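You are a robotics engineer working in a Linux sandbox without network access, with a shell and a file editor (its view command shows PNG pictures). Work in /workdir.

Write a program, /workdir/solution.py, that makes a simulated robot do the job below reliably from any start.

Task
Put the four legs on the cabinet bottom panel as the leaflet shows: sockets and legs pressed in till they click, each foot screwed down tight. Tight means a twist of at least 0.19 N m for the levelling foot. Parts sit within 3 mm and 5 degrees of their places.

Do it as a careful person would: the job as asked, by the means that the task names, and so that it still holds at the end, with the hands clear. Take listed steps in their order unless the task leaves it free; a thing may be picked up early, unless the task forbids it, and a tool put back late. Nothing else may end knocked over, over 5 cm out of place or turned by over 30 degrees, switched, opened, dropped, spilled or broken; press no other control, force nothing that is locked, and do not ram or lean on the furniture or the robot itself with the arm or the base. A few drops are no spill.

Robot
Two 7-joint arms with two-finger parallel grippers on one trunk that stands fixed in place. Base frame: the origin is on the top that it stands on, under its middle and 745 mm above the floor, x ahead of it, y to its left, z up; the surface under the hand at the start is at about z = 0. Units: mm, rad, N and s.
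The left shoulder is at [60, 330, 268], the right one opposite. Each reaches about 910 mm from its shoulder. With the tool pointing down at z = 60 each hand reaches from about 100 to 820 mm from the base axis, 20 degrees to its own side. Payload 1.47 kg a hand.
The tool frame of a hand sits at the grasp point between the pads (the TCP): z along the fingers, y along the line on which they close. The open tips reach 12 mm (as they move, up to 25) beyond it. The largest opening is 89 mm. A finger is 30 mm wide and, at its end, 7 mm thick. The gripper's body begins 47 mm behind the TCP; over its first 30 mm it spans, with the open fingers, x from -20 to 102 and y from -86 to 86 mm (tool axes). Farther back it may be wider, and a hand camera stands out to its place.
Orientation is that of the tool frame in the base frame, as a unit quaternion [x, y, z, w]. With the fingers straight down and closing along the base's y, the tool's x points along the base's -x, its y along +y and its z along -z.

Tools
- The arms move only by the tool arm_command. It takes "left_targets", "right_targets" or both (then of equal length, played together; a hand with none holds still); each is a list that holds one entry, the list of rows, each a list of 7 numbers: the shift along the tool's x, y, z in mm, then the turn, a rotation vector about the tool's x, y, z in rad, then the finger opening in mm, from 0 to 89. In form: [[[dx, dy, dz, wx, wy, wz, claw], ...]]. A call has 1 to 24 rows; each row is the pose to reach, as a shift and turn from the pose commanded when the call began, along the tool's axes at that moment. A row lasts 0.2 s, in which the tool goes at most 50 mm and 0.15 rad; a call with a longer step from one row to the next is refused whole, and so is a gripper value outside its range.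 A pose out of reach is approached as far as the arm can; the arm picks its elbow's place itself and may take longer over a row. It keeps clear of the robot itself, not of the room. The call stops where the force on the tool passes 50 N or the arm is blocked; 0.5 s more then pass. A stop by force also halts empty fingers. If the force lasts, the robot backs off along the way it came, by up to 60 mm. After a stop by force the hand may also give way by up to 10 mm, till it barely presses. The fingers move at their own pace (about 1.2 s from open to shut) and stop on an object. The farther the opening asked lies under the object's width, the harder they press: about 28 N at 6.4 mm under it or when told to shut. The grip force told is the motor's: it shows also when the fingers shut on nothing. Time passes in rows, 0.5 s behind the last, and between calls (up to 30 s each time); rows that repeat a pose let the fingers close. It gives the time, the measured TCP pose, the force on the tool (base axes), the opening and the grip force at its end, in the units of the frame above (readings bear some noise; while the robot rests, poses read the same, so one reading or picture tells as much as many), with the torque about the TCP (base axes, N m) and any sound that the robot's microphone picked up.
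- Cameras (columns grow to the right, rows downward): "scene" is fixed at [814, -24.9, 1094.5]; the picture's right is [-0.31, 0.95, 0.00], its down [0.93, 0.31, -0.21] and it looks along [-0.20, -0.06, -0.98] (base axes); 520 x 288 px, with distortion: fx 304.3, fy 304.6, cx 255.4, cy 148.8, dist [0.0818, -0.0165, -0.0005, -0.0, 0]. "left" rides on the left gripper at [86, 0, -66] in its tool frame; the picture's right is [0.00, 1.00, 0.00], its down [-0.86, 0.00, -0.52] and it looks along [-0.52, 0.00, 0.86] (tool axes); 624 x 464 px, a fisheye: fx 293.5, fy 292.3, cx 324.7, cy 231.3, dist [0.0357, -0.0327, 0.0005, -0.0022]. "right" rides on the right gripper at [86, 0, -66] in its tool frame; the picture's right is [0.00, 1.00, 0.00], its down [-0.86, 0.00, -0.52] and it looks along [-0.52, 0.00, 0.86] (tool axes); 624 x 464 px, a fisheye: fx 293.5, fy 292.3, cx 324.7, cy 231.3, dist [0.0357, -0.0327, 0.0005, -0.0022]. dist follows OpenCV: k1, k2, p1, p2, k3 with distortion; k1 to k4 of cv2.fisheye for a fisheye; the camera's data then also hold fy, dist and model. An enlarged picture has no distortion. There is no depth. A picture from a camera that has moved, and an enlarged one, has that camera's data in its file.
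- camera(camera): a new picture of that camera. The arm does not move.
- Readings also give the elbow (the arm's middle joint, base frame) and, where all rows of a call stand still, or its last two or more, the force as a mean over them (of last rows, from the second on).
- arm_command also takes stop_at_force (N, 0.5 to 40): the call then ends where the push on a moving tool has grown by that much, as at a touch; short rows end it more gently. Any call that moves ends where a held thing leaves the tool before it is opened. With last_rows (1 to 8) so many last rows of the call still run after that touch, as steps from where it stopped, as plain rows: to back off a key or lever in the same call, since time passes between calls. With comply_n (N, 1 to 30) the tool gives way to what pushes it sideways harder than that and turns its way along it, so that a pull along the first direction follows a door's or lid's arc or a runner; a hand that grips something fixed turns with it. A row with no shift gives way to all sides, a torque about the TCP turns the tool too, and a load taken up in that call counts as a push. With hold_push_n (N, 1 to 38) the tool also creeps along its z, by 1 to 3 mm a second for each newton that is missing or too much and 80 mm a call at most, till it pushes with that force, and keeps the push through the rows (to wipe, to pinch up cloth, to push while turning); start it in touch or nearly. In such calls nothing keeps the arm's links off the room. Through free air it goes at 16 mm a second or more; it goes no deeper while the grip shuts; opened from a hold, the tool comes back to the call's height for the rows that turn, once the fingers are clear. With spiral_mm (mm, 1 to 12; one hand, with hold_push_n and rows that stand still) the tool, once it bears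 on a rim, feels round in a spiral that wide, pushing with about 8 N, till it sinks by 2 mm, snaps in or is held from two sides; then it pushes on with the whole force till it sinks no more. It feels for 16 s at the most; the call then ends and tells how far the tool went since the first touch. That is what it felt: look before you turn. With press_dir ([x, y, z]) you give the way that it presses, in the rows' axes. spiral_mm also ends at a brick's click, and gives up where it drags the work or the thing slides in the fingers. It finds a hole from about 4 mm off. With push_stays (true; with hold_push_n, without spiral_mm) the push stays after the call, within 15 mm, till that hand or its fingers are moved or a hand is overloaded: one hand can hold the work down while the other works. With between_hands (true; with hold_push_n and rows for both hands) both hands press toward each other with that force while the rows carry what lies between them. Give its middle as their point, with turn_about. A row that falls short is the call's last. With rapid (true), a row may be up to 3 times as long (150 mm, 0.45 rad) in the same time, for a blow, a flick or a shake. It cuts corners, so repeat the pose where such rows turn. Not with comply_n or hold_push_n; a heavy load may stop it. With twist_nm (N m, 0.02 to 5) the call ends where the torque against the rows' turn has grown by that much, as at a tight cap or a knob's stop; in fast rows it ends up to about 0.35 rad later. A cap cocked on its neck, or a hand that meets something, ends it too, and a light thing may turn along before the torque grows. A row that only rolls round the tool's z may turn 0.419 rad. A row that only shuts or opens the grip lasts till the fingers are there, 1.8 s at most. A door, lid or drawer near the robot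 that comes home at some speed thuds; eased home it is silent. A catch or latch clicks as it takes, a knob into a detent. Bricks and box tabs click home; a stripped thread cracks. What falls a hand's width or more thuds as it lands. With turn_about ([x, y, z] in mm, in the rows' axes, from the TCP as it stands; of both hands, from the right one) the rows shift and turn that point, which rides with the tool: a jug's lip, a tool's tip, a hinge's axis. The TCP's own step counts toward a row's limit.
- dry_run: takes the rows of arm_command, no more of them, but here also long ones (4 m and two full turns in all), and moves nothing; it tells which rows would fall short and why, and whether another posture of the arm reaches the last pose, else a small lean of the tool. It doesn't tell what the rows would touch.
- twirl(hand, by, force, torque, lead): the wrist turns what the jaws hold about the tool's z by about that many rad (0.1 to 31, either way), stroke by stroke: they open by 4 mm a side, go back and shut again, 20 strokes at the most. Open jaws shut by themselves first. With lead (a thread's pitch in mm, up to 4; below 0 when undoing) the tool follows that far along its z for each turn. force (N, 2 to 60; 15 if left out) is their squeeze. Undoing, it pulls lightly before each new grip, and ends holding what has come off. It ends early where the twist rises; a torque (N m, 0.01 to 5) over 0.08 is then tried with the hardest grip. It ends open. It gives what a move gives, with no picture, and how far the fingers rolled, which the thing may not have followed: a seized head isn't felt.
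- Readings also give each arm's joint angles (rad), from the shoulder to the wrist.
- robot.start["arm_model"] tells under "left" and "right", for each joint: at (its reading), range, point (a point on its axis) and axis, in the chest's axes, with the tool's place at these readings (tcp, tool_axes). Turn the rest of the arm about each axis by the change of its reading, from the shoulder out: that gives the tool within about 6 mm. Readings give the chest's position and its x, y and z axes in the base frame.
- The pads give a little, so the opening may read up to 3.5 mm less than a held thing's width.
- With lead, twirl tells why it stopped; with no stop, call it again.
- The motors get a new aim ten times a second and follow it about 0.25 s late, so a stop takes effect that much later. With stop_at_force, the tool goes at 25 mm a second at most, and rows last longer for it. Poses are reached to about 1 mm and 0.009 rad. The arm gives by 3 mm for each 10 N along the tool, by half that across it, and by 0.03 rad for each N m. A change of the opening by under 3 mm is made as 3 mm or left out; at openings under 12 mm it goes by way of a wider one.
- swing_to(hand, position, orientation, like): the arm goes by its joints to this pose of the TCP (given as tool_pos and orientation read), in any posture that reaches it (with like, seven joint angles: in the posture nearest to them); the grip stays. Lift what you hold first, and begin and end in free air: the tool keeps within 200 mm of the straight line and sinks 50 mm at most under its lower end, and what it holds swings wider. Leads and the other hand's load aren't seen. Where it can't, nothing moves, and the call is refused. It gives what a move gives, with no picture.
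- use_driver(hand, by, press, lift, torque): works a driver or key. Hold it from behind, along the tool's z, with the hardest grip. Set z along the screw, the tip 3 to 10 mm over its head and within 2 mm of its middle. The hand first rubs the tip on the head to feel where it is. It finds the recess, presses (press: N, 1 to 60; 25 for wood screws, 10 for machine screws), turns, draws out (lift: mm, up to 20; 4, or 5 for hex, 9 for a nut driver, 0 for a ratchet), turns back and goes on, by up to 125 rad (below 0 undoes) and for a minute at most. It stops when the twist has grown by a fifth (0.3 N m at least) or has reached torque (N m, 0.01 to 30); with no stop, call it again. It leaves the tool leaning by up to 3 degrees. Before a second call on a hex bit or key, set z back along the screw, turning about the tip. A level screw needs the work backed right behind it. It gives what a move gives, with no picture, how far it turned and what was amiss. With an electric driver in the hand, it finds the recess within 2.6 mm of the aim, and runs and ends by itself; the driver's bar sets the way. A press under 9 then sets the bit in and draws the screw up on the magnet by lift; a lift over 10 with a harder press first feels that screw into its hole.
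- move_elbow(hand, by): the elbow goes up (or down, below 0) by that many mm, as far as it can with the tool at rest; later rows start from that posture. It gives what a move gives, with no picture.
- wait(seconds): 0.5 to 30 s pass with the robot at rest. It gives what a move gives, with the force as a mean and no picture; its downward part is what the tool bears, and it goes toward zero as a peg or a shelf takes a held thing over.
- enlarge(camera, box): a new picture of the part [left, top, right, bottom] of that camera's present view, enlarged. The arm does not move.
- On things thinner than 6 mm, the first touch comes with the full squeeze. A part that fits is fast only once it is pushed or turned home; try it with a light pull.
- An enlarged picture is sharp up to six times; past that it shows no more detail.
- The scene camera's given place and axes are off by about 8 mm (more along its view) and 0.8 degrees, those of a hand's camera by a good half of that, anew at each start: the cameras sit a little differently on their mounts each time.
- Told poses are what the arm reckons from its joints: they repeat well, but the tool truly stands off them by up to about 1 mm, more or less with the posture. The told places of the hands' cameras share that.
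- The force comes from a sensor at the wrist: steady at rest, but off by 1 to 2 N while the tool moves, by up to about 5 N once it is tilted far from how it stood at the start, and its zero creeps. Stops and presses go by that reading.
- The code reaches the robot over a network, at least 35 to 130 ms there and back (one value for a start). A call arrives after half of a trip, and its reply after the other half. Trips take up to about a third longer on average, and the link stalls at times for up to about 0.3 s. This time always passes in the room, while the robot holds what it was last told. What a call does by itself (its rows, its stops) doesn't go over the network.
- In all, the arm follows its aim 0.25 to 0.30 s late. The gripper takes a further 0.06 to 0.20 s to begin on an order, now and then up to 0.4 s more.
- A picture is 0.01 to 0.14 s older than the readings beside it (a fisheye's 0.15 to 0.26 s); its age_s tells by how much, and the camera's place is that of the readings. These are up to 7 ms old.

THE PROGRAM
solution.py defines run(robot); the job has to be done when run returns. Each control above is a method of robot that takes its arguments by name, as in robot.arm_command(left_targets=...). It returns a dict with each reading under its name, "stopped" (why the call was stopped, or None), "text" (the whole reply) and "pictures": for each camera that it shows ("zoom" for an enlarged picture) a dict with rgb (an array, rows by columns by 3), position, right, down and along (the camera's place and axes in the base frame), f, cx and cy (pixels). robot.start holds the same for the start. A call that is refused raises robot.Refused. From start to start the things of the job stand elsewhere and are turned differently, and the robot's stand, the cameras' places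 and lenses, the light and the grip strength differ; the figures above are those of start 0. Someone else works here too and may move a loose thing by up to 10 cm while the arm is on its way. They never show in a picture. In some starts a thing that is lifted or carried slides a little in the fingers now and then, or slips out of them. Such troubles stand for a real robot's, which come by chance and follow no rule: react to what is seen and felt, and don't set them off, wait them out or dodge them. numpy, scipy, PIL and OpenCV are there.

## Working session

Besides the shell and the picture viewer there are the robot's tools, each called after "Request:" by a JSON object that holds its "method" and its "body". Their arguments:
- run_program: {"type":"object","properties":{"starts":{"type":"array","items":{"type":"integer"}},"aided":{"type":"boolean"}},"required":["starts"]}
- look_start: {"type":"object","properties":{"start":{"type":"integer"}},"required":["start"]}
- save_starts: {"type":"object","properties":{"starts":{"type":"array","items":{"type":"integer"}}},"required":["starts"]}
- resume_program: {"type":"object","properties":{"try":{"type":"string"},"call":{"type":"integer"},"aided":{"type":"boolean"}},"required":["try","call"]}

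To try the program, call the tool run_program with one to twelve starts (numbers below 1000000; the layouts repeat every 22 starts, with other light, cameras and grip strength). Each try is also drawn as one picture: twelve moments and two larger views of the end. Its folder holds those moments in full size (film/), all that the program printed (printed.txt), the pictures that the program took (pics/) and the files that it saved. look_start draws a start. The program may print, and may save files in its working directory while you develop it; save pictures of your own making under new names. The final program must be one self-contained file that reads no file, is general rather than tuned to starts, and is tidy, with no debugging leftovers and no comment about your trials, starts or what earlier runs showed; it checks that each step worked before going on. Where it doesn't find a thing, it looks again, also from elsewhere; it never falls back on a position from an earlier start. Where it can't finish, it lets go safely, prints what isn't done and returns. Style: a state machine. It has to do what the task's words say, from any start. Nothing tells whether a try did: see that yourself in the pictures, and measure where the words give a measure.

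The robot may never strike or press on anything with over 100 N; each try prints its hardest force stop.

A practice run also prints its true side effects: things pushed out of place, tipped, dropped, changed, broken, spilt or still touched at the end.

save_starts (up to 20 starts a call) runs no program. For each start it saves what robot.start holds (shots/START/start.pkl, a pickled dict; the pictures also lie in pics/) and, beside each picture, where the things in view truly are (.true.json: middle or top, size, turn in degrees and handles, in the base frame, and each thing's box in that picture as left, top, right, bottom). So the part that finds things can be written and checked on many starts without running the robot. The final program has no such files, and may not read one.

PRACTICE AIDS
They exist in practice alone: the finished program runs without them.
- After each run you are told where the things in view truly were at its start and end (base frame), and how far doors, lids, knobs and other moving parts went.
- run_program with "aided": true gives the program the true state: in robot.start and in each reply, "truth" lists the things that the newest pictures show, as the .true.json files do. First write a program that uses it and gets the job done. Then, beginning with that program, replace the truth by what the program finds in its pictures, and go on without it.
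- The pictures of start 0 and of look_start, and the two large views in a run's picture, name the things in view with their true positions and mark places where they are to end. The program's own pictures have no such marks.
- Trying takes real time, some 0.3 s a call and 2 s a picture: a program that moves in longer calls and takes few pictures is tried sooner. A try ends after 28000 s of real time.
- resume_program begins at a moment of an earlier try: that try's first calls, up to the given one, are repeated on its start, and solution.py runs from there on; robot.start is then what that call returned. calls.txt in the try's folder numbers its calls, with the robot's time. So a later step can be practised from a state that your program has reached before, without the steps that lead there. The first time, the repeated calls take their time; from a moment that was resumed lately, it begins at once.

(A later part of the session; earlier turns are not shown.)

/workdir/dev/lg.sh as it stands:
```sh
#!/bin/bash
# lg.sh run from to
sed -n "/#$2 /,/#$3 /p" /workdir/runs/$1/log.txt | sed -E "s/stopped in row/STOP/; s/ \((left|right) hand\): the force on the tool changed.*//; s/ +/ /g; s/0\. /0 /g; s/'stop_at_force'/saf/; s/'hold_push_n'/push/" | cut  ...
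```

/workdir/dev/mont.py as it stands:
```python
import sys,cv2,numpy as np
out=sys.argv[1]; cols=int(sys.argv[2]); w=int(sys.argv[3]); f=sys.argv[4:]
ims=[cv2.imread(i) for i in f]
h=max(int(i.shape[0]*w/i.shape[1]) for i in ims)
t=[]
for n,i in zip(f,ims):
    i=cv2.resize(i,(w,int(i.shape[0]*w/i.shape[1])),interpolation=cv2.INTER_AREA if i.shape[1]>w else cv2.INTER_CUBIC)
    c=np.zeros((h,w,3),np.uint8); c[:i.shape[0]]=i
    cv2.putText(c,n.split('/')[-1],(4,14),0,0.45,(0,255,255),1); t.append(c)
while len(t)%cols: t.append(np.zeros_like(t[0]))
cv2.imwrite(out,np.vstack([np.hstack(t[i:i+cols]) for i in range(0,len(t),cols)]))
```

```bash
cd /workdir; dev/lg.sh 033_start30 451 487 170; ls runs/033_start30/film; python3 dev/mont.py /tmp/m.png 2 900 $(ls runs/033_start30/film/*.png | tail -4)
```

```text
 #451 look 98 right [('leg socket', [404.0, -351.0, 27.0], 90.0, 0), ('cabinet leg', [404.0, -351.0, 79.0], 90.0, 0), ('levelling foot', [404.0, -351.0, 141.0], 90.0, 1)]
 #452 625.9 r n2 [ 0 0 0 0 0 0 75.3] -> [402.7, -350.8, 162.1] tilt[-2 0] F[-0.3, -0.4, 0.4] T[0.03, -0.03, 0.0] g75.1 j7 -0.05 
 #453 626.8 r n1 [ -0.06 0 -29.15 0 0 0 75.3 ] -> [403.1, -350.8, 192.1] tilt[0 0] F[0.0, -0.3, 0.2] T[0.01, 0.01, -0.01] g75.1 j7 -0.05 
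SCREW the near right foot
 #454 628.7 r n6 [ 0 0 0 0 0 -2.3 38. ] -> [403.0, -351.0, 192.1] tilt[1 2] F[-0.1, -0.3, 0.0] T[0.0, -0.01, -0.01] g38.4 j7 -2.21 
 #455 629.7 r n2 [ 0.81 -0.28 4.35 0 0 0 38. ] -> [401.9, -349.9, 187.7] tilt[-2 1] F[0.0, -0.4, 0.0] T[0.02, 0.01, 0.0] g38.4 j7 -2.21 
 #456 631.7 r n8 [-0.01 0.01 7.45 0 0 0 38. ] {saf: 2} -> [402.1, -350.2, 183.0] tilt[-2 1] F[-0.3, 0.0, 0.4] T[-0.04, 0.0, -0.01] g38.4 j7 -2.21 STOP 7
 #457 635.1 r n12 [ 0 0 0 0 0 4.7 38. ] {push: 3.2} -> [401.9, -350.5, 181.4] tilt[-2 -1] F[-0.1, 0.1, 1.3] T[-0.04, 0.0, -0.01] g38.4 j7 2.21 
 #458 636.1 r n2 [ 0.01 0.01 -7. 0 0 0 38. ] -> [401.7, -350.7, 187.5] tilt[-1 2] F[-0.5, -0.1, 0.4] T[-0.03, -0.06, -0.01] g38.4 j7 2.21 
 #459 639.2 r n12 [ 0 0 0 0 0 -4.56 38. ] -> [402.3, -350.4, 187.8] tilt[1 2] F[-0.2, -0.5, 0.4] T[0.04, -0.02, -0.01] g38.4 j7 -2.07 
 #460 640.2 r n2 [-0.12 -0.14 1.9 0 0 0 38. ] -> [402.1, -350.7, 186.7] tilt[1 2] F[-0.3, -0.2, 0.2] T[-0.01, -0.03, -0.01] g38.4 j7 -2.06 
 #461 642.4 r n9 [-0.01 -0.01 8.3 0 0 0 38. ] {saf: 2} -> [402.4, -350.5, 181.7] tilt[0 0] F[-0.6, -0.2, 0.7] T[0.0, -0.03, -0.01] g38.4 j7 -2.06 STOP 8
 #462 645.8 r n12 [ 0 0 0 0 0 4.7 38. ] {push: 3.2} -> [401.9, -350.2, 179.8] tilt[-2 -1] F[-0.5, -0.3, 3.0] T[0.03, 0.0, 0.03] g38.4 j7 2.36 
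 #463 646.8 r n2 [ 0.01 0 -7. 0 0 0 38. ] -> [401.2, -350.4, 185.7] tilt[-2 -1] F[-0.1, -0.4, 0.1] T[0.04, 0.0, -0.01] g38.4 j7 2.35 
 #464 649.9 r n12 [ 0 0 0 0 0 -4.7 38. ] -> [401.8, -350.1, 186.5] tilt[0 0] F[0.4, -0.2, -0.1] T[0.01, 0.06, 0.0] g38.4 j7 -2.07 
 #465 650.9 r n2 [-0.65 0.11 2.2 0 0 0 38. ] -> [402.3, -351.1, 184.3] tilt[0 0] F[0.0, -0.4, 0.0] T[0.04, 0.02, -0.01] g38.4 j7 -2.07 
 #466 652.9 r n8 [ 0 0 7.5 0 0 0 38. ] {saf: 2} -> [403.0, -351.0, 179.7] tilt[-1 -2] F[-0.4, -0.1, 0.9] T[-0.01, 0.0, -0.01] g38.4 j7 -2.07 STOP 7
 #467 656.3 r n12 [ 0 0 0 0 0 4.7 38. ] {push: 3.2} -> [401.8, -351.0, 178.1] tilt[-2 1] F[-0.4, -0.5, 0.9] T[-0.01, -0.09, 0.0] g38.4 j7 2.36 
 #468 657.3 r n2 [ 0.01 0.02 -7. 0 0 0 38. ] -> [401.9, -351.0, 184.7] tilt[-1 2] F[-0.4, -0.1, 0.3] T[-0.01, -0.06, -0.01] g38.4 j7 2.35 
 #469 660.3 r n12 [ 0 0 0 0 0 -4.7 38. ] -> [402.5, -350.6, 184.6] tilt[1 2] F[0.1, -0.2, 0.1] T[0.0, 0.02, -0.01] g38.4 j7 -2.07 
 #470 661.4 r n2 [ 0.15 -0.19 2. 0 0 0 38. ] -> [402.2, -350.7, 182.4] tilt[-1 3] F[-0.1, 0.1, 0.2] T[-0.05, 0.0, 0.0] g38.4 j7 -2.07 
 #471 663.4 r n8 [-0.02 -0.01 7.3 0 0 0 38. ] {saf: 2} -> [401.9, -351.3, 178.1] tilt[-1 3] F[-0.7, 0.0, 0.8] T[-0.04, -0.05, -0.01] g38.4 j7 -2.07 STOP 7
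 #472 666.8 r n12 [ 0 0 0 0 0 4.7 38. ] {push: 3.2} -> [401.9, -350.7, 176.4] tilt[-2 1] F[0.0, -0.1, 1.0] T[0.0, -0.03, 0.01] g38.4 j7 2.36 
 #473 667.8 r n2 [ 0.01 0.02 -7. 0 0 0 38. ] -> [401.6, -351.0, 183.0] tilt[-3 1] F[0.1, -0.6, 0.1] T[0.06, 0.02, -0.01] g38.4 j7 2.35 
 #474 670.9 r n12 [ 0 0 0 0 0 -4.7 38. ] -> [401.8, -350.6, 182.9] tilt[1 2] F[-0.2, 0.0, 0.3] T[-0.04, -0.02, -0.01] g38.4 j7 -2.07 
 #475 672.0 r n2 [-0.23 0.39 2. 0 0 0 38. ] -> [402.6, -351.4, 180.7] tilt[0 0] F[-0.3, -0.1, 0.4] T[-0.02, -0.03, 0.0] g38.4 j7 -2.07 
 #476 673.0 r n2 [ 0.88 0.17 -0.2 0 0 0 38. ] -> [401.8, -350.2, 180.6] tilt[0 0] F[-0.1, -0.2, 0.2] T[-0.01, -0.01, -0.01] g38.4 j7 -2.07 
 #477 675.2 r n8 [ 0 0 7.2 0 0 0 38. ] {saf: 2} -> [402.2, -350.4, 176.5] tilt[0 0] F[-0.4, -0.2, 1.0] T[0.0, 0.0, -0.01] g38.4 j7 -2.07 STOP 8
 #478 678.6 r n12 [ 0 0 0 0 0 4.7 38. ] {push: 3.2} -> [402.2, -349.6, 174.6] tilt[-2 -1] F[0.1, 0.2, 1.4] T[0.0, -0.04, 0.0] g38.4 j7 2.36 
 #479 679.6 r n2 [ 0.01 0 -7. 0 0 0 38. ] -> [402.3, -350.2, 181.3] tilt[-3 1] F[-0.3, -0.1, 0.4] T[-0.02, -0.03, -0.01] g38.4 j7 2.35 
 #480 682.6 r n12 [ 0 0 0 0 0 -4.7 38. ] -> [402.0, -350.0, 181.3] tilt[3 1] F[0.0, 0.0, 0.3] T[-0.03, 0.01, -0.01] g38.4 j7 -2.07 
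 #481 683.7 r n2 [-0.62 -0.11 2.2 0 0 0 38. ] -> [402.5, -350.5, 179.6] tilt[-4 -3] F[0.0, -0.2, 0.1] T[-0.01, 0.02, -0.01] g38.4 j7 -2.07 
 #482 685.6 r n8 [ 0 0.04 8. 0 0 0 38. ] {saf: 2} -> [403.0, -350.4, 174.8] tilt[-4 -3] F[-0.5, 0.0, 1.0] T[-0.02, -0.04, 0.0] g38.4 j7 -2.07 STOP 7
 #483 687.6 r n6 [ 0 0 0 0 0 2.27 38. ] {push: 3.2} -> [402.7, -350.4, 174.4] tilt[-2 0] F[0.1, -0.7, 3.5] T[-0.03, -0.01, 0.05] g38.4 j7 0.07 
 #484 688.6 r n2 [-0.01 0 -7. 0 0 0 38. ] -> [402.3, -350.4, 180.4] tilt[-2 0] F[-0.3, -0.3, 0.4] T[0.01, -0.04, -0.01] g38.4 j7 0.07 
TIGHTEN the near right foot
 #485 690.0 r n1 [ 0 0 0 0 0 -0.11 68. ] -> [402.4, -350.5, 180.4] tilt[-2 0] F[-0.2, -0.1, 0.2] T[-0.02, -0.03, -0.01] g68.4 j7 -0.04 
 #486 692.3 r n8 [ 0.06 -0 31.15 0 0 0 68. ] {saf: 3} -> [402.2, -350.6, 148.2] tilt[-4 0] F[-0.5, -0.6, 0.2] T[0.05, -0.06, 0.0] g68.4 j7 -0.04 
 #487 look 99 right [('leg socket', [404.0, -351.0, 27.0], 90.0, 0), ('cabinet leg', [404.0, -351.0, 79.0], 90.0, 0), ('levelling foot', [404.0, -351.0, 129.0], 108.0, 0)
00_0s.png
01_38s.png
02_62s.png
03_95s.png
04_119s.png
05_168s.png
06_212s.png
07_304s.png
08_378s.png
09_519s.png
10_609s.png
11_713s.png
```

View /tmp/m.png

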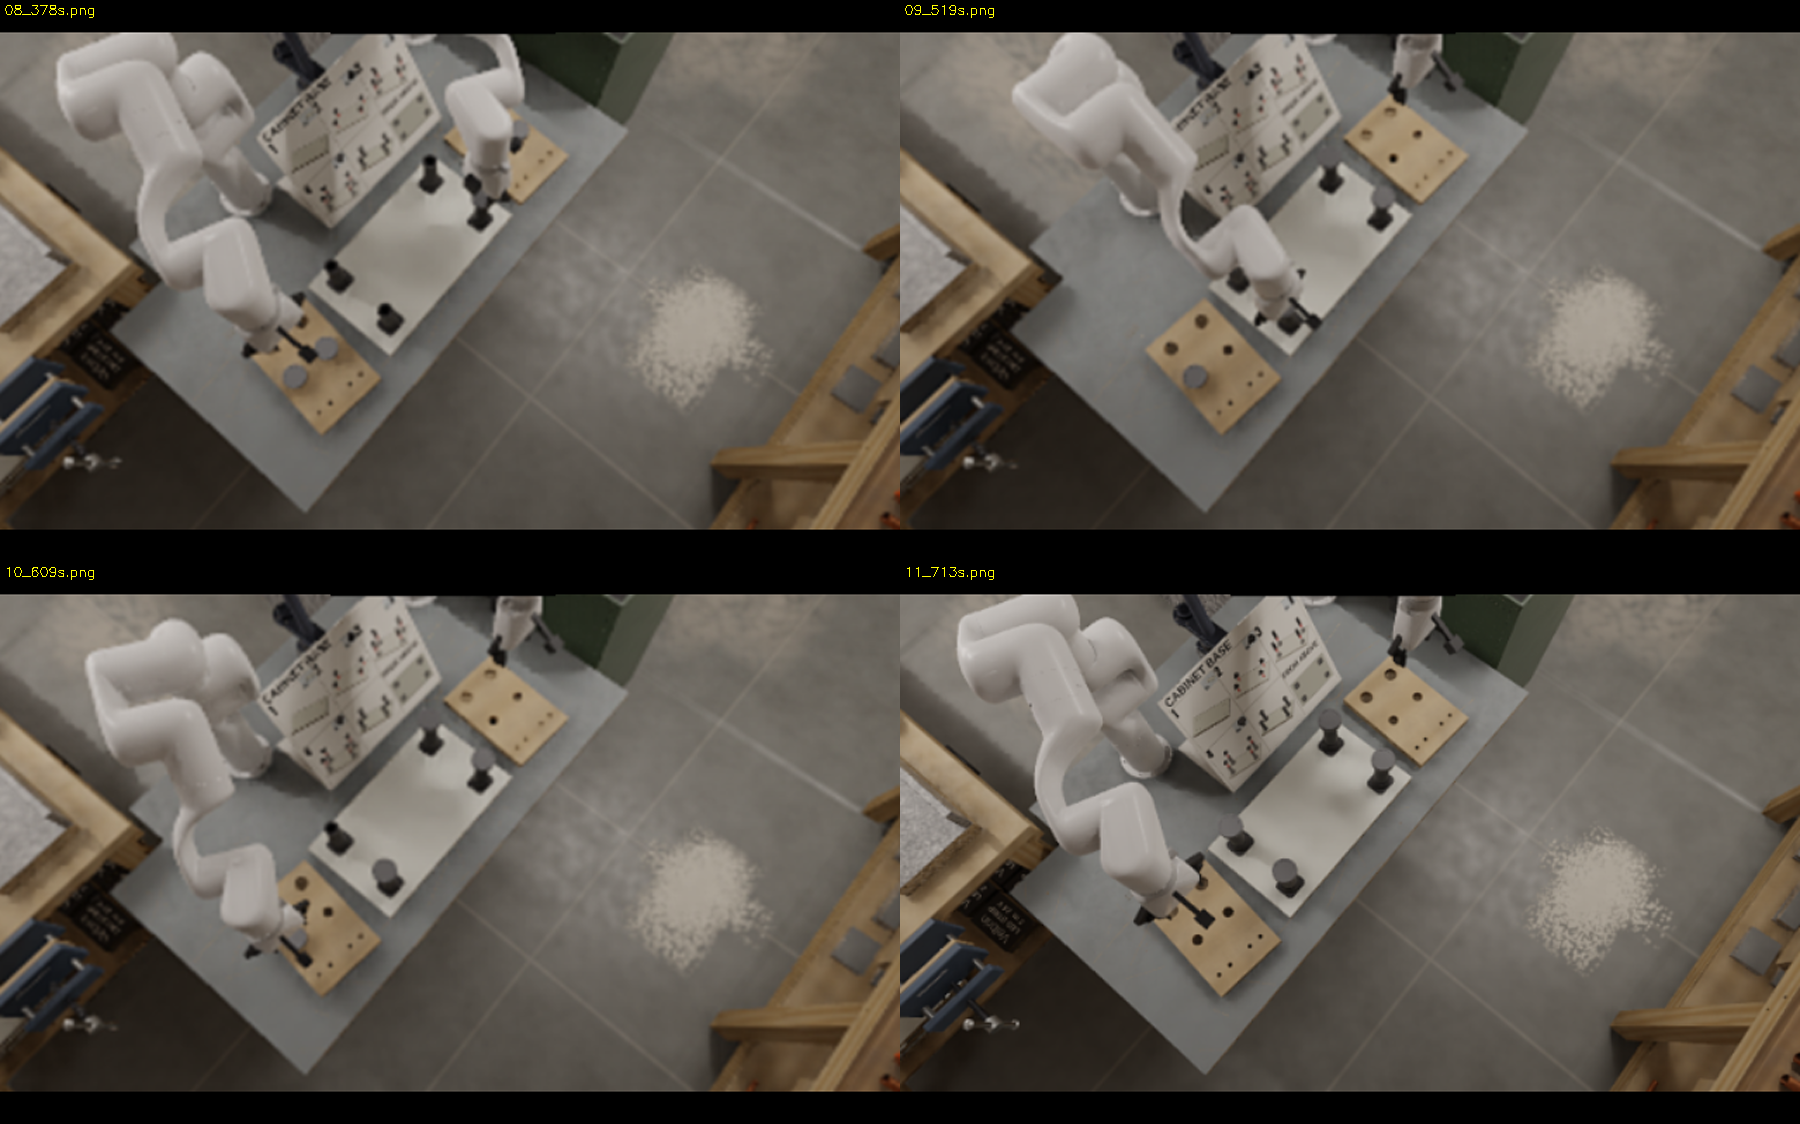

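```bash
cd /workdir && cat src/10_head.py src/20_shapes.py
```

```text
"""Fits four sockets, four legs and four levelling feet to a cabinet's bottom panel.

Lengths are in mm, angles in rad and forces in N. A pose of a thing is the array
[x, y, z, yaw, pitch, roll] of the middle of its top face in the base frame.
"""
import re
from collections import Counter
from dataclasses import dataclass
from enum import Enum, auto

import cv2
import numpy as np
from scipy import ndimage
from scipy.optimize import least_squares
from scipy.spatial.transform import Rotation

X, Y, Z, YAW, PITCH, ROLL = range(6)
UP = np.array([0.0, 0.0, 1.0])
TOOL_DOWN = np.diag([-1.0, 1.0, -1.0])


def turn(axis, angle):
    return Rotation.from_rotvec(np.asarray(axis, float) * angle).as_matrix()


def wrap(angle, period=2 * np.pi):
    return (angle + period / 2) % period - period / 2


def pose_at(x, y, z, yaw=0.0):
    return np.array([x, y, z, yaw, 0.0, 0.0])


def axes_of(pose):
    return Rotation.from_euler("ZYX", pose[3:]).as_matrix()


def spot_on(pose, x, y, z):
    """The upright pose at (x, y) in the axes of a board and at height z."""
    spot = pose[:3] + axes_of(pose) @ [x, y, 0.0]
    return pose_at(spot[X], spot[Y], z, pose[YAW])


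def apart(a, b):
    return float(np.hypot(a[X] - b[X], a[Y] - b[Y]))


# ---------------------------------------------------------------- shapes

BRIGHTER, DARKER, EITHER = 1, -1, 0   # how the picture changes outward across an edge
NEAR, FAR, ALL = 1, -1, 0             # on which side of a thing an edge shows


def edge_rows(points, outward, tangent, change, side=ALL, weight=1.0):
    """One row for each point of an edge: place, outward, tangent, change, side, weight."""
    count = len(points)
    return np.c_[points, np.broadcast_to(outward, (count, 3)), np.broadcast_to(tangent, (count, 3)),
                 np.tile([change, side, weight], (count, 1))]


def ring(radius, z, change, side=ALL, weight=1.0, x=0.0, y=0.0, count=48):
    angles = np.arange(count) * 2 * np.pi / count
    outward = np.c_[np.cos(angles), np.sin(angles), np.zeros(count)]
    return edge_rows(radius * outward + [x, y, z], outward, np.cross(UP, outward), change, side, weight)


def border(half_x, half_y, z, change, side=ALL, corner=0.0, count=16):
    """The outline of a rectangle with rounded corners."""
    points, outward = [], []
    half = np.array([half_x, half_y, 0.0])
    for quarter in range(4):
        normal = turn(UP, quarter * np.pi / 2)[:, 0]
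        along = np.cross(UP, normal)
        straight = abs(along @ half) - corner
        for share in np.linspace(-0.94, 0.94, count):
            points.append(normal * half + along * share * straight)
            outward.append(normal)
        for angle in np.linspace(0.2, 1.37, 5 if corner else 0):
            slant = np.cos(angle) * normal + np.sin(angle) * along
            points.append((normal + along) * (half - corner) + corner * slant)
            outward.append(slant)
    return edge_rows(np.array(points) + z * UP, outward, np.cross(UP, outward), change, side)


@dataclass
class Shape:
    """The edges of a thing, and the round bodies (radius, low z, high z) that can hide them."""
    parts: list
    bodies: tuple = ()
    flank: int = None
    channel: str = "light"

    def edges(self, eye):
        """The rows of the edges that an eye at this place in the shape's axes sees."""
        rows = np.vstack(self.parts + self.flanks(eye))
        points, sight = rows[:, :3], eye - rows[:, :3]
        seen = np.sign(np.sum(rows[:, 3:6] * sight, 1)) * rows[:, 10] >= 0
        rise = np.where(np.abs(sight[:, 2]) < 1e-6, 1e-6, sight[:, 2])
        nearest = -np.sum(points[:, :2] * sight[:, :2], 1) / np.sum(sight[:, :2] ** 2 + 1e-9, 1)
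        for radius, low, high in self.bodies:
            enter, leave = np.sort([(low - points[:, 2]) / rise, (high - points[:, 2]) / rise], 0)
            enter = np.maximum(enter, 0.0)
            passing = points[:, :2] + sight[:, :2] * np.clip(nearest, enter, leave)[:, None]
            seen &= (leave <= enter) | (np.linalg.norm(passing, axis=1) > radius - 0.3)
        return rows[seen]

    def flanks(self, eye):
        """The lines along which the round bodies stand out from their background."""
        lines = []
        for radius, low, high in self.bodies if self.flank is not None else ():
            distance = np.hypot(eye[0], eye[1])
            if distance < 2 * radius or high - low < 8:
                continue
            heights = np.arange(low + 2, high, 3.0)
            for sign in (1, -1):
                angle = np.arctan2(eye[1], eye[0]) + sign * np.arccos(radius / distance)
                outward = np.array([np.cos(angle), np.sin(angle), 0.0])
                lines.append(edge_rows(radius * outward + np.outer(heights, UP), outward, UP, self.flank))
        return lines


PANEL_TOP, PANEL_HALF = 18.0, (132.0, 230.0)
HOLDER_TOP, HOLDER_HALF = 22.0, (135.0, 90.0)
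CORNER_X, CORNER_Y, PIN_Y, HOLE_RADIUS = 80.0, 170.0, 16.0, 4.8
SLOT_Y = 46.0

PANEL = Shape([border(*PANEL_HALF, 0, DARKER, count=30)])
HOLDER = Shape([border(*HOLDER_HALF, 0, DARKER, FAR), border(*HOLDER_HALF, -HOLDER_TOP, DARKER, NEAR)],
               channel="wood")
BARE_PANEL = Shape([border(*PANEL_HALF, 0, DARKER, FAR, count=30)]
                   + [ring(HOLE_RADIUS, 0, BRIGHTER, x=x, y=y + pin, count=16) for x in (-CORNER_X, CORNER_X)
                      for y in (-CORNER_Y, CORNER_Y) for pin in (-PIN_Y, PIN_Y)])
HOLE_PAIR = Shape([ring(HOLE_RADIUS, 0, BRIGHTER, y=y, count=24) for y in (-PIN_Y, PIN_Y)])
SOCKET = Shape([ring(17.35, 0, BRIGHTER, weight=0.7), ring(16.25, -1.2, BRIGHTER, FAR, 0.7),
                ring(20.5, 0, DARKER, NEAR), ring(21.3, -0.7, EITHER, FAR, 0.5),
                border(26, 28.9, -23, BRIGHTER, FAR, 13, 10), border(25.6, 29.3, -28, BRIGHTER, NEAR, 13, 10)],
               bodies=((21.5, -23, -2),))
LEG = Shape([ring(17.4, 0, EITHER, weight=1.5), ring(13.2, 0, BRIGHTER, weight=0.6),
             ring(12.2, -1.15, BRIGHTER, FAR, 0.6), ring(20.25, -85, BRIGHTER, NEAR, 0.7)],
            bodies=((17.4, -82, -2), (20.25, -85, -82)), flank=BRIGHTER)
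FOOT = Shape([ring(22.0, 0, BRIGHTER), ring(21.0, -1, DARKER, FAR), ring(26.6, 0, EITHER, NEAR, 0.7),
              ring(27.2, -0.5, EITHER, FAR, 0.7), ring(27.3, -14, EITHER, NEAR, 0.5)],
             bodies=((27.0, -14, -2),))
```

```bash
cd /workdir && cat src/30_vision.py
```

```text
# ---------------------------------------------------------------- seeing

CAMERA_IN_TOOL = np.array([86.0, 0.0, -66.0])
CAMERA_AXES_IN_TOOL = np.array([[0.0, 1.0, 0.0], [-0.8562, 0.0, -0.5167], [-0.5167, 0.0, 0.8562]])


class View:
    """A picture of a hand camera. mount is that camera's shift and turn off its told place."""

    def __init__(self, picture, mount, gap):
        u, _, vt = np.linalg.svd(np.array([picture["right"], picture["down"], picture["along"]], float))
        self.told_axes, self.told_origin = u @ vt, np.array(picture["position"], float)
        self.focal = np.array([picture["f"], picture["fy"]])
        self.centre = np.array([picture["cx"], picture["cy"]])
        self.dist = np.array(picture["dist"], float)
        self.gap = gap
        self.set_mount(mount)
        self.rgb = np.asarray(picture["rgb"], np.float32)
        soft = cv2.GaussianBlur(self.rgb, (0, 0), 0.7)
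        soft /= np.percentile(soft, 90)
        self.channels = {"light": soft.mean(2), "wood": soft[..., 0] - soft[..., 2],
                         "glow": cv2.GaussianBlur(soft.mean(2), (0, 0), 1.5) + 0.12}

    def set_mount(self, mount):
        self.origin = self.told_origin + mount[:3] @ self.told_axes
        self.axes = Rotation.from_rotvec(mount[3:]).as_matrix().T @ self.told_axes

    def project(self, points):
        ahead = (points - self.origin) @ self.axes.T
        off_axis = np.hypot(ahead[..., 0], ahead[..., 1]) + 1e-9
        angle = np.arctan2(off_axis, ahead[..., 2])
        bent = angle * np.polyval([*self.dist[::-1], 1.0], angle ** 2)
        return self.centre + self.focal * ahead[..., :2] * (bent / off_axis)[..., None]

    def shows(self, points):
        """Which points lie in the picture, and neither behind a finger nor behind the gripper's body."""
        pixels = self.project(points)
        inside = (np.linalg.norm(pixels - self.centre, axis=-1) < 300) & (pixels[..., 1] > 4) & (pixels[..., 1] < 410)
        to_tool = CAMERA_AXES_IN_TOOL.T @ self.told_axes
        eye = CAMERA_IN_TOOL + to_tool @ (self.origin - self.told_origin)
        sight = (points - self.origin) @ to_tool.T + 1e-9
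        for side in (1, -1):
            box = np.array([[-17, side * (self.gap / 2 - 0.5), -47], [17, side * (self.gap / 2 + 30), 26]])
            cuts = np.sort([(box[0] - eye) / sight, (box[1] - eye) / sight], 0)
            inside &= cuts[0].max(-1) > np.minimum(cuts[1].min(-1), 1.0)
        return inside

    def sample(self, channel, pixels, order=1):
        return ndimage.map_coordinates(self.channels[channel], [pixels[..., 1], pixels[..., 0]],
                                       order=order, mode="nearest")

    def outline(self, shape, pose):
        """The shape's edges in view: their rows, places in the base frame and normals in the picture."""
        axes = axes_of(pose)
        rows = shape.edges(axes.T @ (self.origin - pose[:3]))
        points = pose[:3] + rows[:, :3] @ axes.T
        shown = self.shows(points)
        rows, points = rows[shown], points[shown]
        pixels = self.project(points)
        along = self.project(points + 0.1 * rows[:, 6:9] @ axes.T) - pixels
        across = self.project(points + 0.1 * rows[:, 3:6] @ axes.T) - pixels
        normals = along[:, ::-1] * [1, -1] / (np.linalg.norm(along, axis=1)[:, None] + 1e-12)
        normals *= np.where(np.sum(normals * across, 1) < 0, -1, 1)[:, None]
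        return rows, points, normals, shown.mean()


FAINT_EDGE = 0.012   # the least change a pixel that counts as an edge


@dataclass
class Match:
    pose: np.ndarray
    share: float   # of the outline that lies on edges of the picture


def search(view, shape, pose, span, step=1.0, rises=(0.0,)):
    """The shift of a pose, within span and by one of the rises, at which the outline shows most clearly."""
    rows, points, normals, _ = view.outline(shape, pose)
    if len(rows) < 12:
        return pose
    steps = np.arange(-span, span + 0.1, step)
    shifts = np.array([[dx, dy, dz] for dx in steps for dy in steps for dz in rises])
    pixels = view.project(points + shifts[:, None])
    slope = view.sample(shape.channel, pixels + normals) - view.sample(shape.channel, pixels - normals)
    slope = np.where(rows[:, 9] == EITHER, np.abs(slope), slope * rows[:, 9]) / view.sample("glow", pixels)
    score = (slope / (np.abs(slope) + 0.1)) @ rows[:, 11]
    return pose + np.r_[shifts[score.argmax()], 0, 0, 0]


def nearest_edges(view, channel, pixels, normals, change, reach):
    """How far along each normal the picture's nearest clear edge lies, and how strong it is."""
    offsets = np.arange(-reach - 1.0, reach + 1.01, 0.25)
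    profile = view.sample(channel, pixels[:, None] + normals[:, None] * offsets[:, None], order=3)
    slope = np.gradient(profile, 0.25, axis=1) / view.sample("glow", pixels)[:, None]
    slope = np.where(change[:, None] == EITHER, np.abs(slope), slope * change[:, None])
    left, middle, right = slope[:, :-2], slope[:, 1:-1], slope[:, 2:]
    peaks = np.where((middle >= left) & (middle > right) & (middle > 0), middle, 0.0)
    best = (np.sqrt(peaks) * np.exp(-0.5 * (offsets[1:-1] / (0.7 * reach)) ** 2)).argmax(1)
    pick = np.arange(len(best)), best
    bend = np.minimum(left[pick] - 2 * middle[pick] + right[pick], -1e-9)
    return offsets[1:-1][best] + np.clip(0.125 * (left[pick] - right[pick]) / bend, -0.2, 0.2), peaks[pick]


class Trace:
    """The picture's edges that lie nearest to a shape's outline."""

    def __init__(self, view, shape, pose, reach):
        rows, points, self.normals, in_view = view.outline(shape, pose)
        self.view, self.points, self.weights = view, rows[:, :3], rows[:, 11]
        self.usable = len(rows) >= 12 and in_view > 0.3
        if self.usable:
            pixels = view.project(points)
            offsets, self.strength = nearest_edges(view, shape.channel, pixels, self.normals, rows[:, 9], reach)
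            self.found = pixels + self.normals * offsets[:, None]
            self.trust = self.weights * np.clip(self.strength / (3 * FAINT_EDGE) - 0.2, 0, 1)

    def misses(self, pose):
        pixels = self.view.project(pose[:3] + self.points @ axes_of(pose).T)
        return np.sum((pixels - self.found) * self.normals, 1)

    def share(self, pose):
        on_edge = (np.abs(self.misses(pose)) < 0.8) & (self.strength > FAINT_EDGE)
        return float(on_edge @ self.weights / self.weights.sum())


def fit(view, shape, pose, free=(X, Y), reaches=(2.5, 1.5, 1.5)):
    """Moves the free parts of a pose till the shape's outline lies on the picture's edges."""
    units = np.diag([1, 1, 1, 0.02, 0.02, 0.02])[list(free)]
    for reach in reaches:
        trace = Trace(view, shape, pose, reach)
        if not trace.usable:
            return Match(pose, 0.0)
        slopes = np.array([trace.misses(pose + 0.01 * unit) - trace.misses(pose) for unit in units]) / 0.01
        for _ in range(6):
            misses = trace.misses(pose)
            weighted = slopes * trace.trust / (1 + (misses / (0.3 * reach)) ** 2)
            pose = pose - np.linalg.solve(weighted @ slopes.T + 0.05 * np.eye(len(units)), weighted @ misses) @ units
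    return Match(pose, trace.share(pose))


def locate(view, shape, pose, span, free=(X, Y)):
    return fit(view, shape, search(view, shape, pose, span), free)


TABLE_X, TABLE_Y, MAP_STEP = (170.0, 830.0), (-800.0, 700.0), 3.0


def fit_board(view, shape, rough):
    near = search(view, shape, rough, 21, 1.5, (-12, -8, -4, 0, 4, 8, 12))
    return fit(view, shape, near, (X, Y, Z, YAW), (6, 4, 2.5, 2))


def find_boards(view, shape, half, top):
    """The places, best first, where a rectangular board stands out from the table."""
    xs, ys = np.arange(*TABLE_X, MAP_STEP), np.arange(*TABLE_Y, MAP_STEP)
    ground = np.stack([*np.meshgrid(xs, ys, indexing="ij"), np.full((len(xs), len(ys)), top)], -1)
    shown = view.shows(ground).astype(np.float32)
    plan = view.sample(shape.channel, view.project(ground)).astype(np.float32) * shown
    reach = np.ceil((np.hypot(*half) + 20) / MAP_STEP)
    grid = np.stack(np.meshgrid(*[np.arange(-reach, reach + 1) * MAP_STEP] * 2, indexing="ij"), -1)
    best, best_yaw = np.full(plan.shape, -np.inf), np.zeros(plan.shape)
    for yaw in np.radians(np.arange(-45, 46, 3)):
        beyond = (np.abs(grid @ turn(UP, yaw)[:2, :2]) - half).max(-1)
        means = []
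        for band in ((beyond > -15) & (beyond < 0), (beyond > 0) & (beyond < 15)):
            kernel = (band / band.sum()).astype(np.float32)
            cover = cv2.filter2D(shown, -1, kernel, borderType=cv2.BORDER_CONSTANT)
            means.append(cv2.filter2D(plan, -1, kernel, borderType=cv2.BORDER_CONSTANT) / (cover + 1e-3))
        score = np.where(cover > 0.6, (means[0] - means[1]) * np.sqrt(np.abs(cover)), -np.inf)
        best_yaw[score > best] = yaw
        best = np.maximum(best, score)
    matches = []
    for _ in range(3):
        i, j = np.unravel_index(best.argmax(), best.shape)
        if best[i, j] < 0.03:
            break
        matches.append(fit_board(view, shape, pose_at(xs[i], ys[j], top, best_yaw[i, j])))
        best[np.hypot(ground[..., 0] - xs[i], ground[..., 1] - ys[j]) < 120] = -np.inf
    return sorted(matches, key=lambda match: -match.share)


def calibrate(views, rough):
    """The camera's mount and the panel's pose that explain the bare panel in all views, or None."""
    traces = []
    for view in views:
        match = fit(view, BARE_PANEL, fit_board(view, BARE_PANEL, rough).pose, range(6))
        if match.share > 0.75:
            traces.append(Trace(view, BARE_PANEL, match.pose, 1.5))
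    if len(traces) < 4:
        return None
    usual = np.array([4, 4, 6, 0.008, 0.008, 0.008])

    def misses(guess):
        panel = pose_at(*guess[6:8], PANEL_TOP, guess[8])
        for trace in traces:
            trace.view.set_mount(guess[:6])
        return np.concatenate([guess[:6] / usual] + [trace.misses(panel) * np.sqrt(trace.trust) for trace in traces])

    result = least_squares(misses, np.r_[np.zeros(6), rough[[X, Y, YAW]]], x_scale=np.r_[usual, 4, 4, 0.01],
                           loss="soft_l1", f_scale=0.3)
    if np.percentile(np.abs(misses(result.x)), 75) > 0.8:
        return None
    return result.x[:6], pose_at(*result.x[6:8], PANEL_TOP, result.x[8])
```

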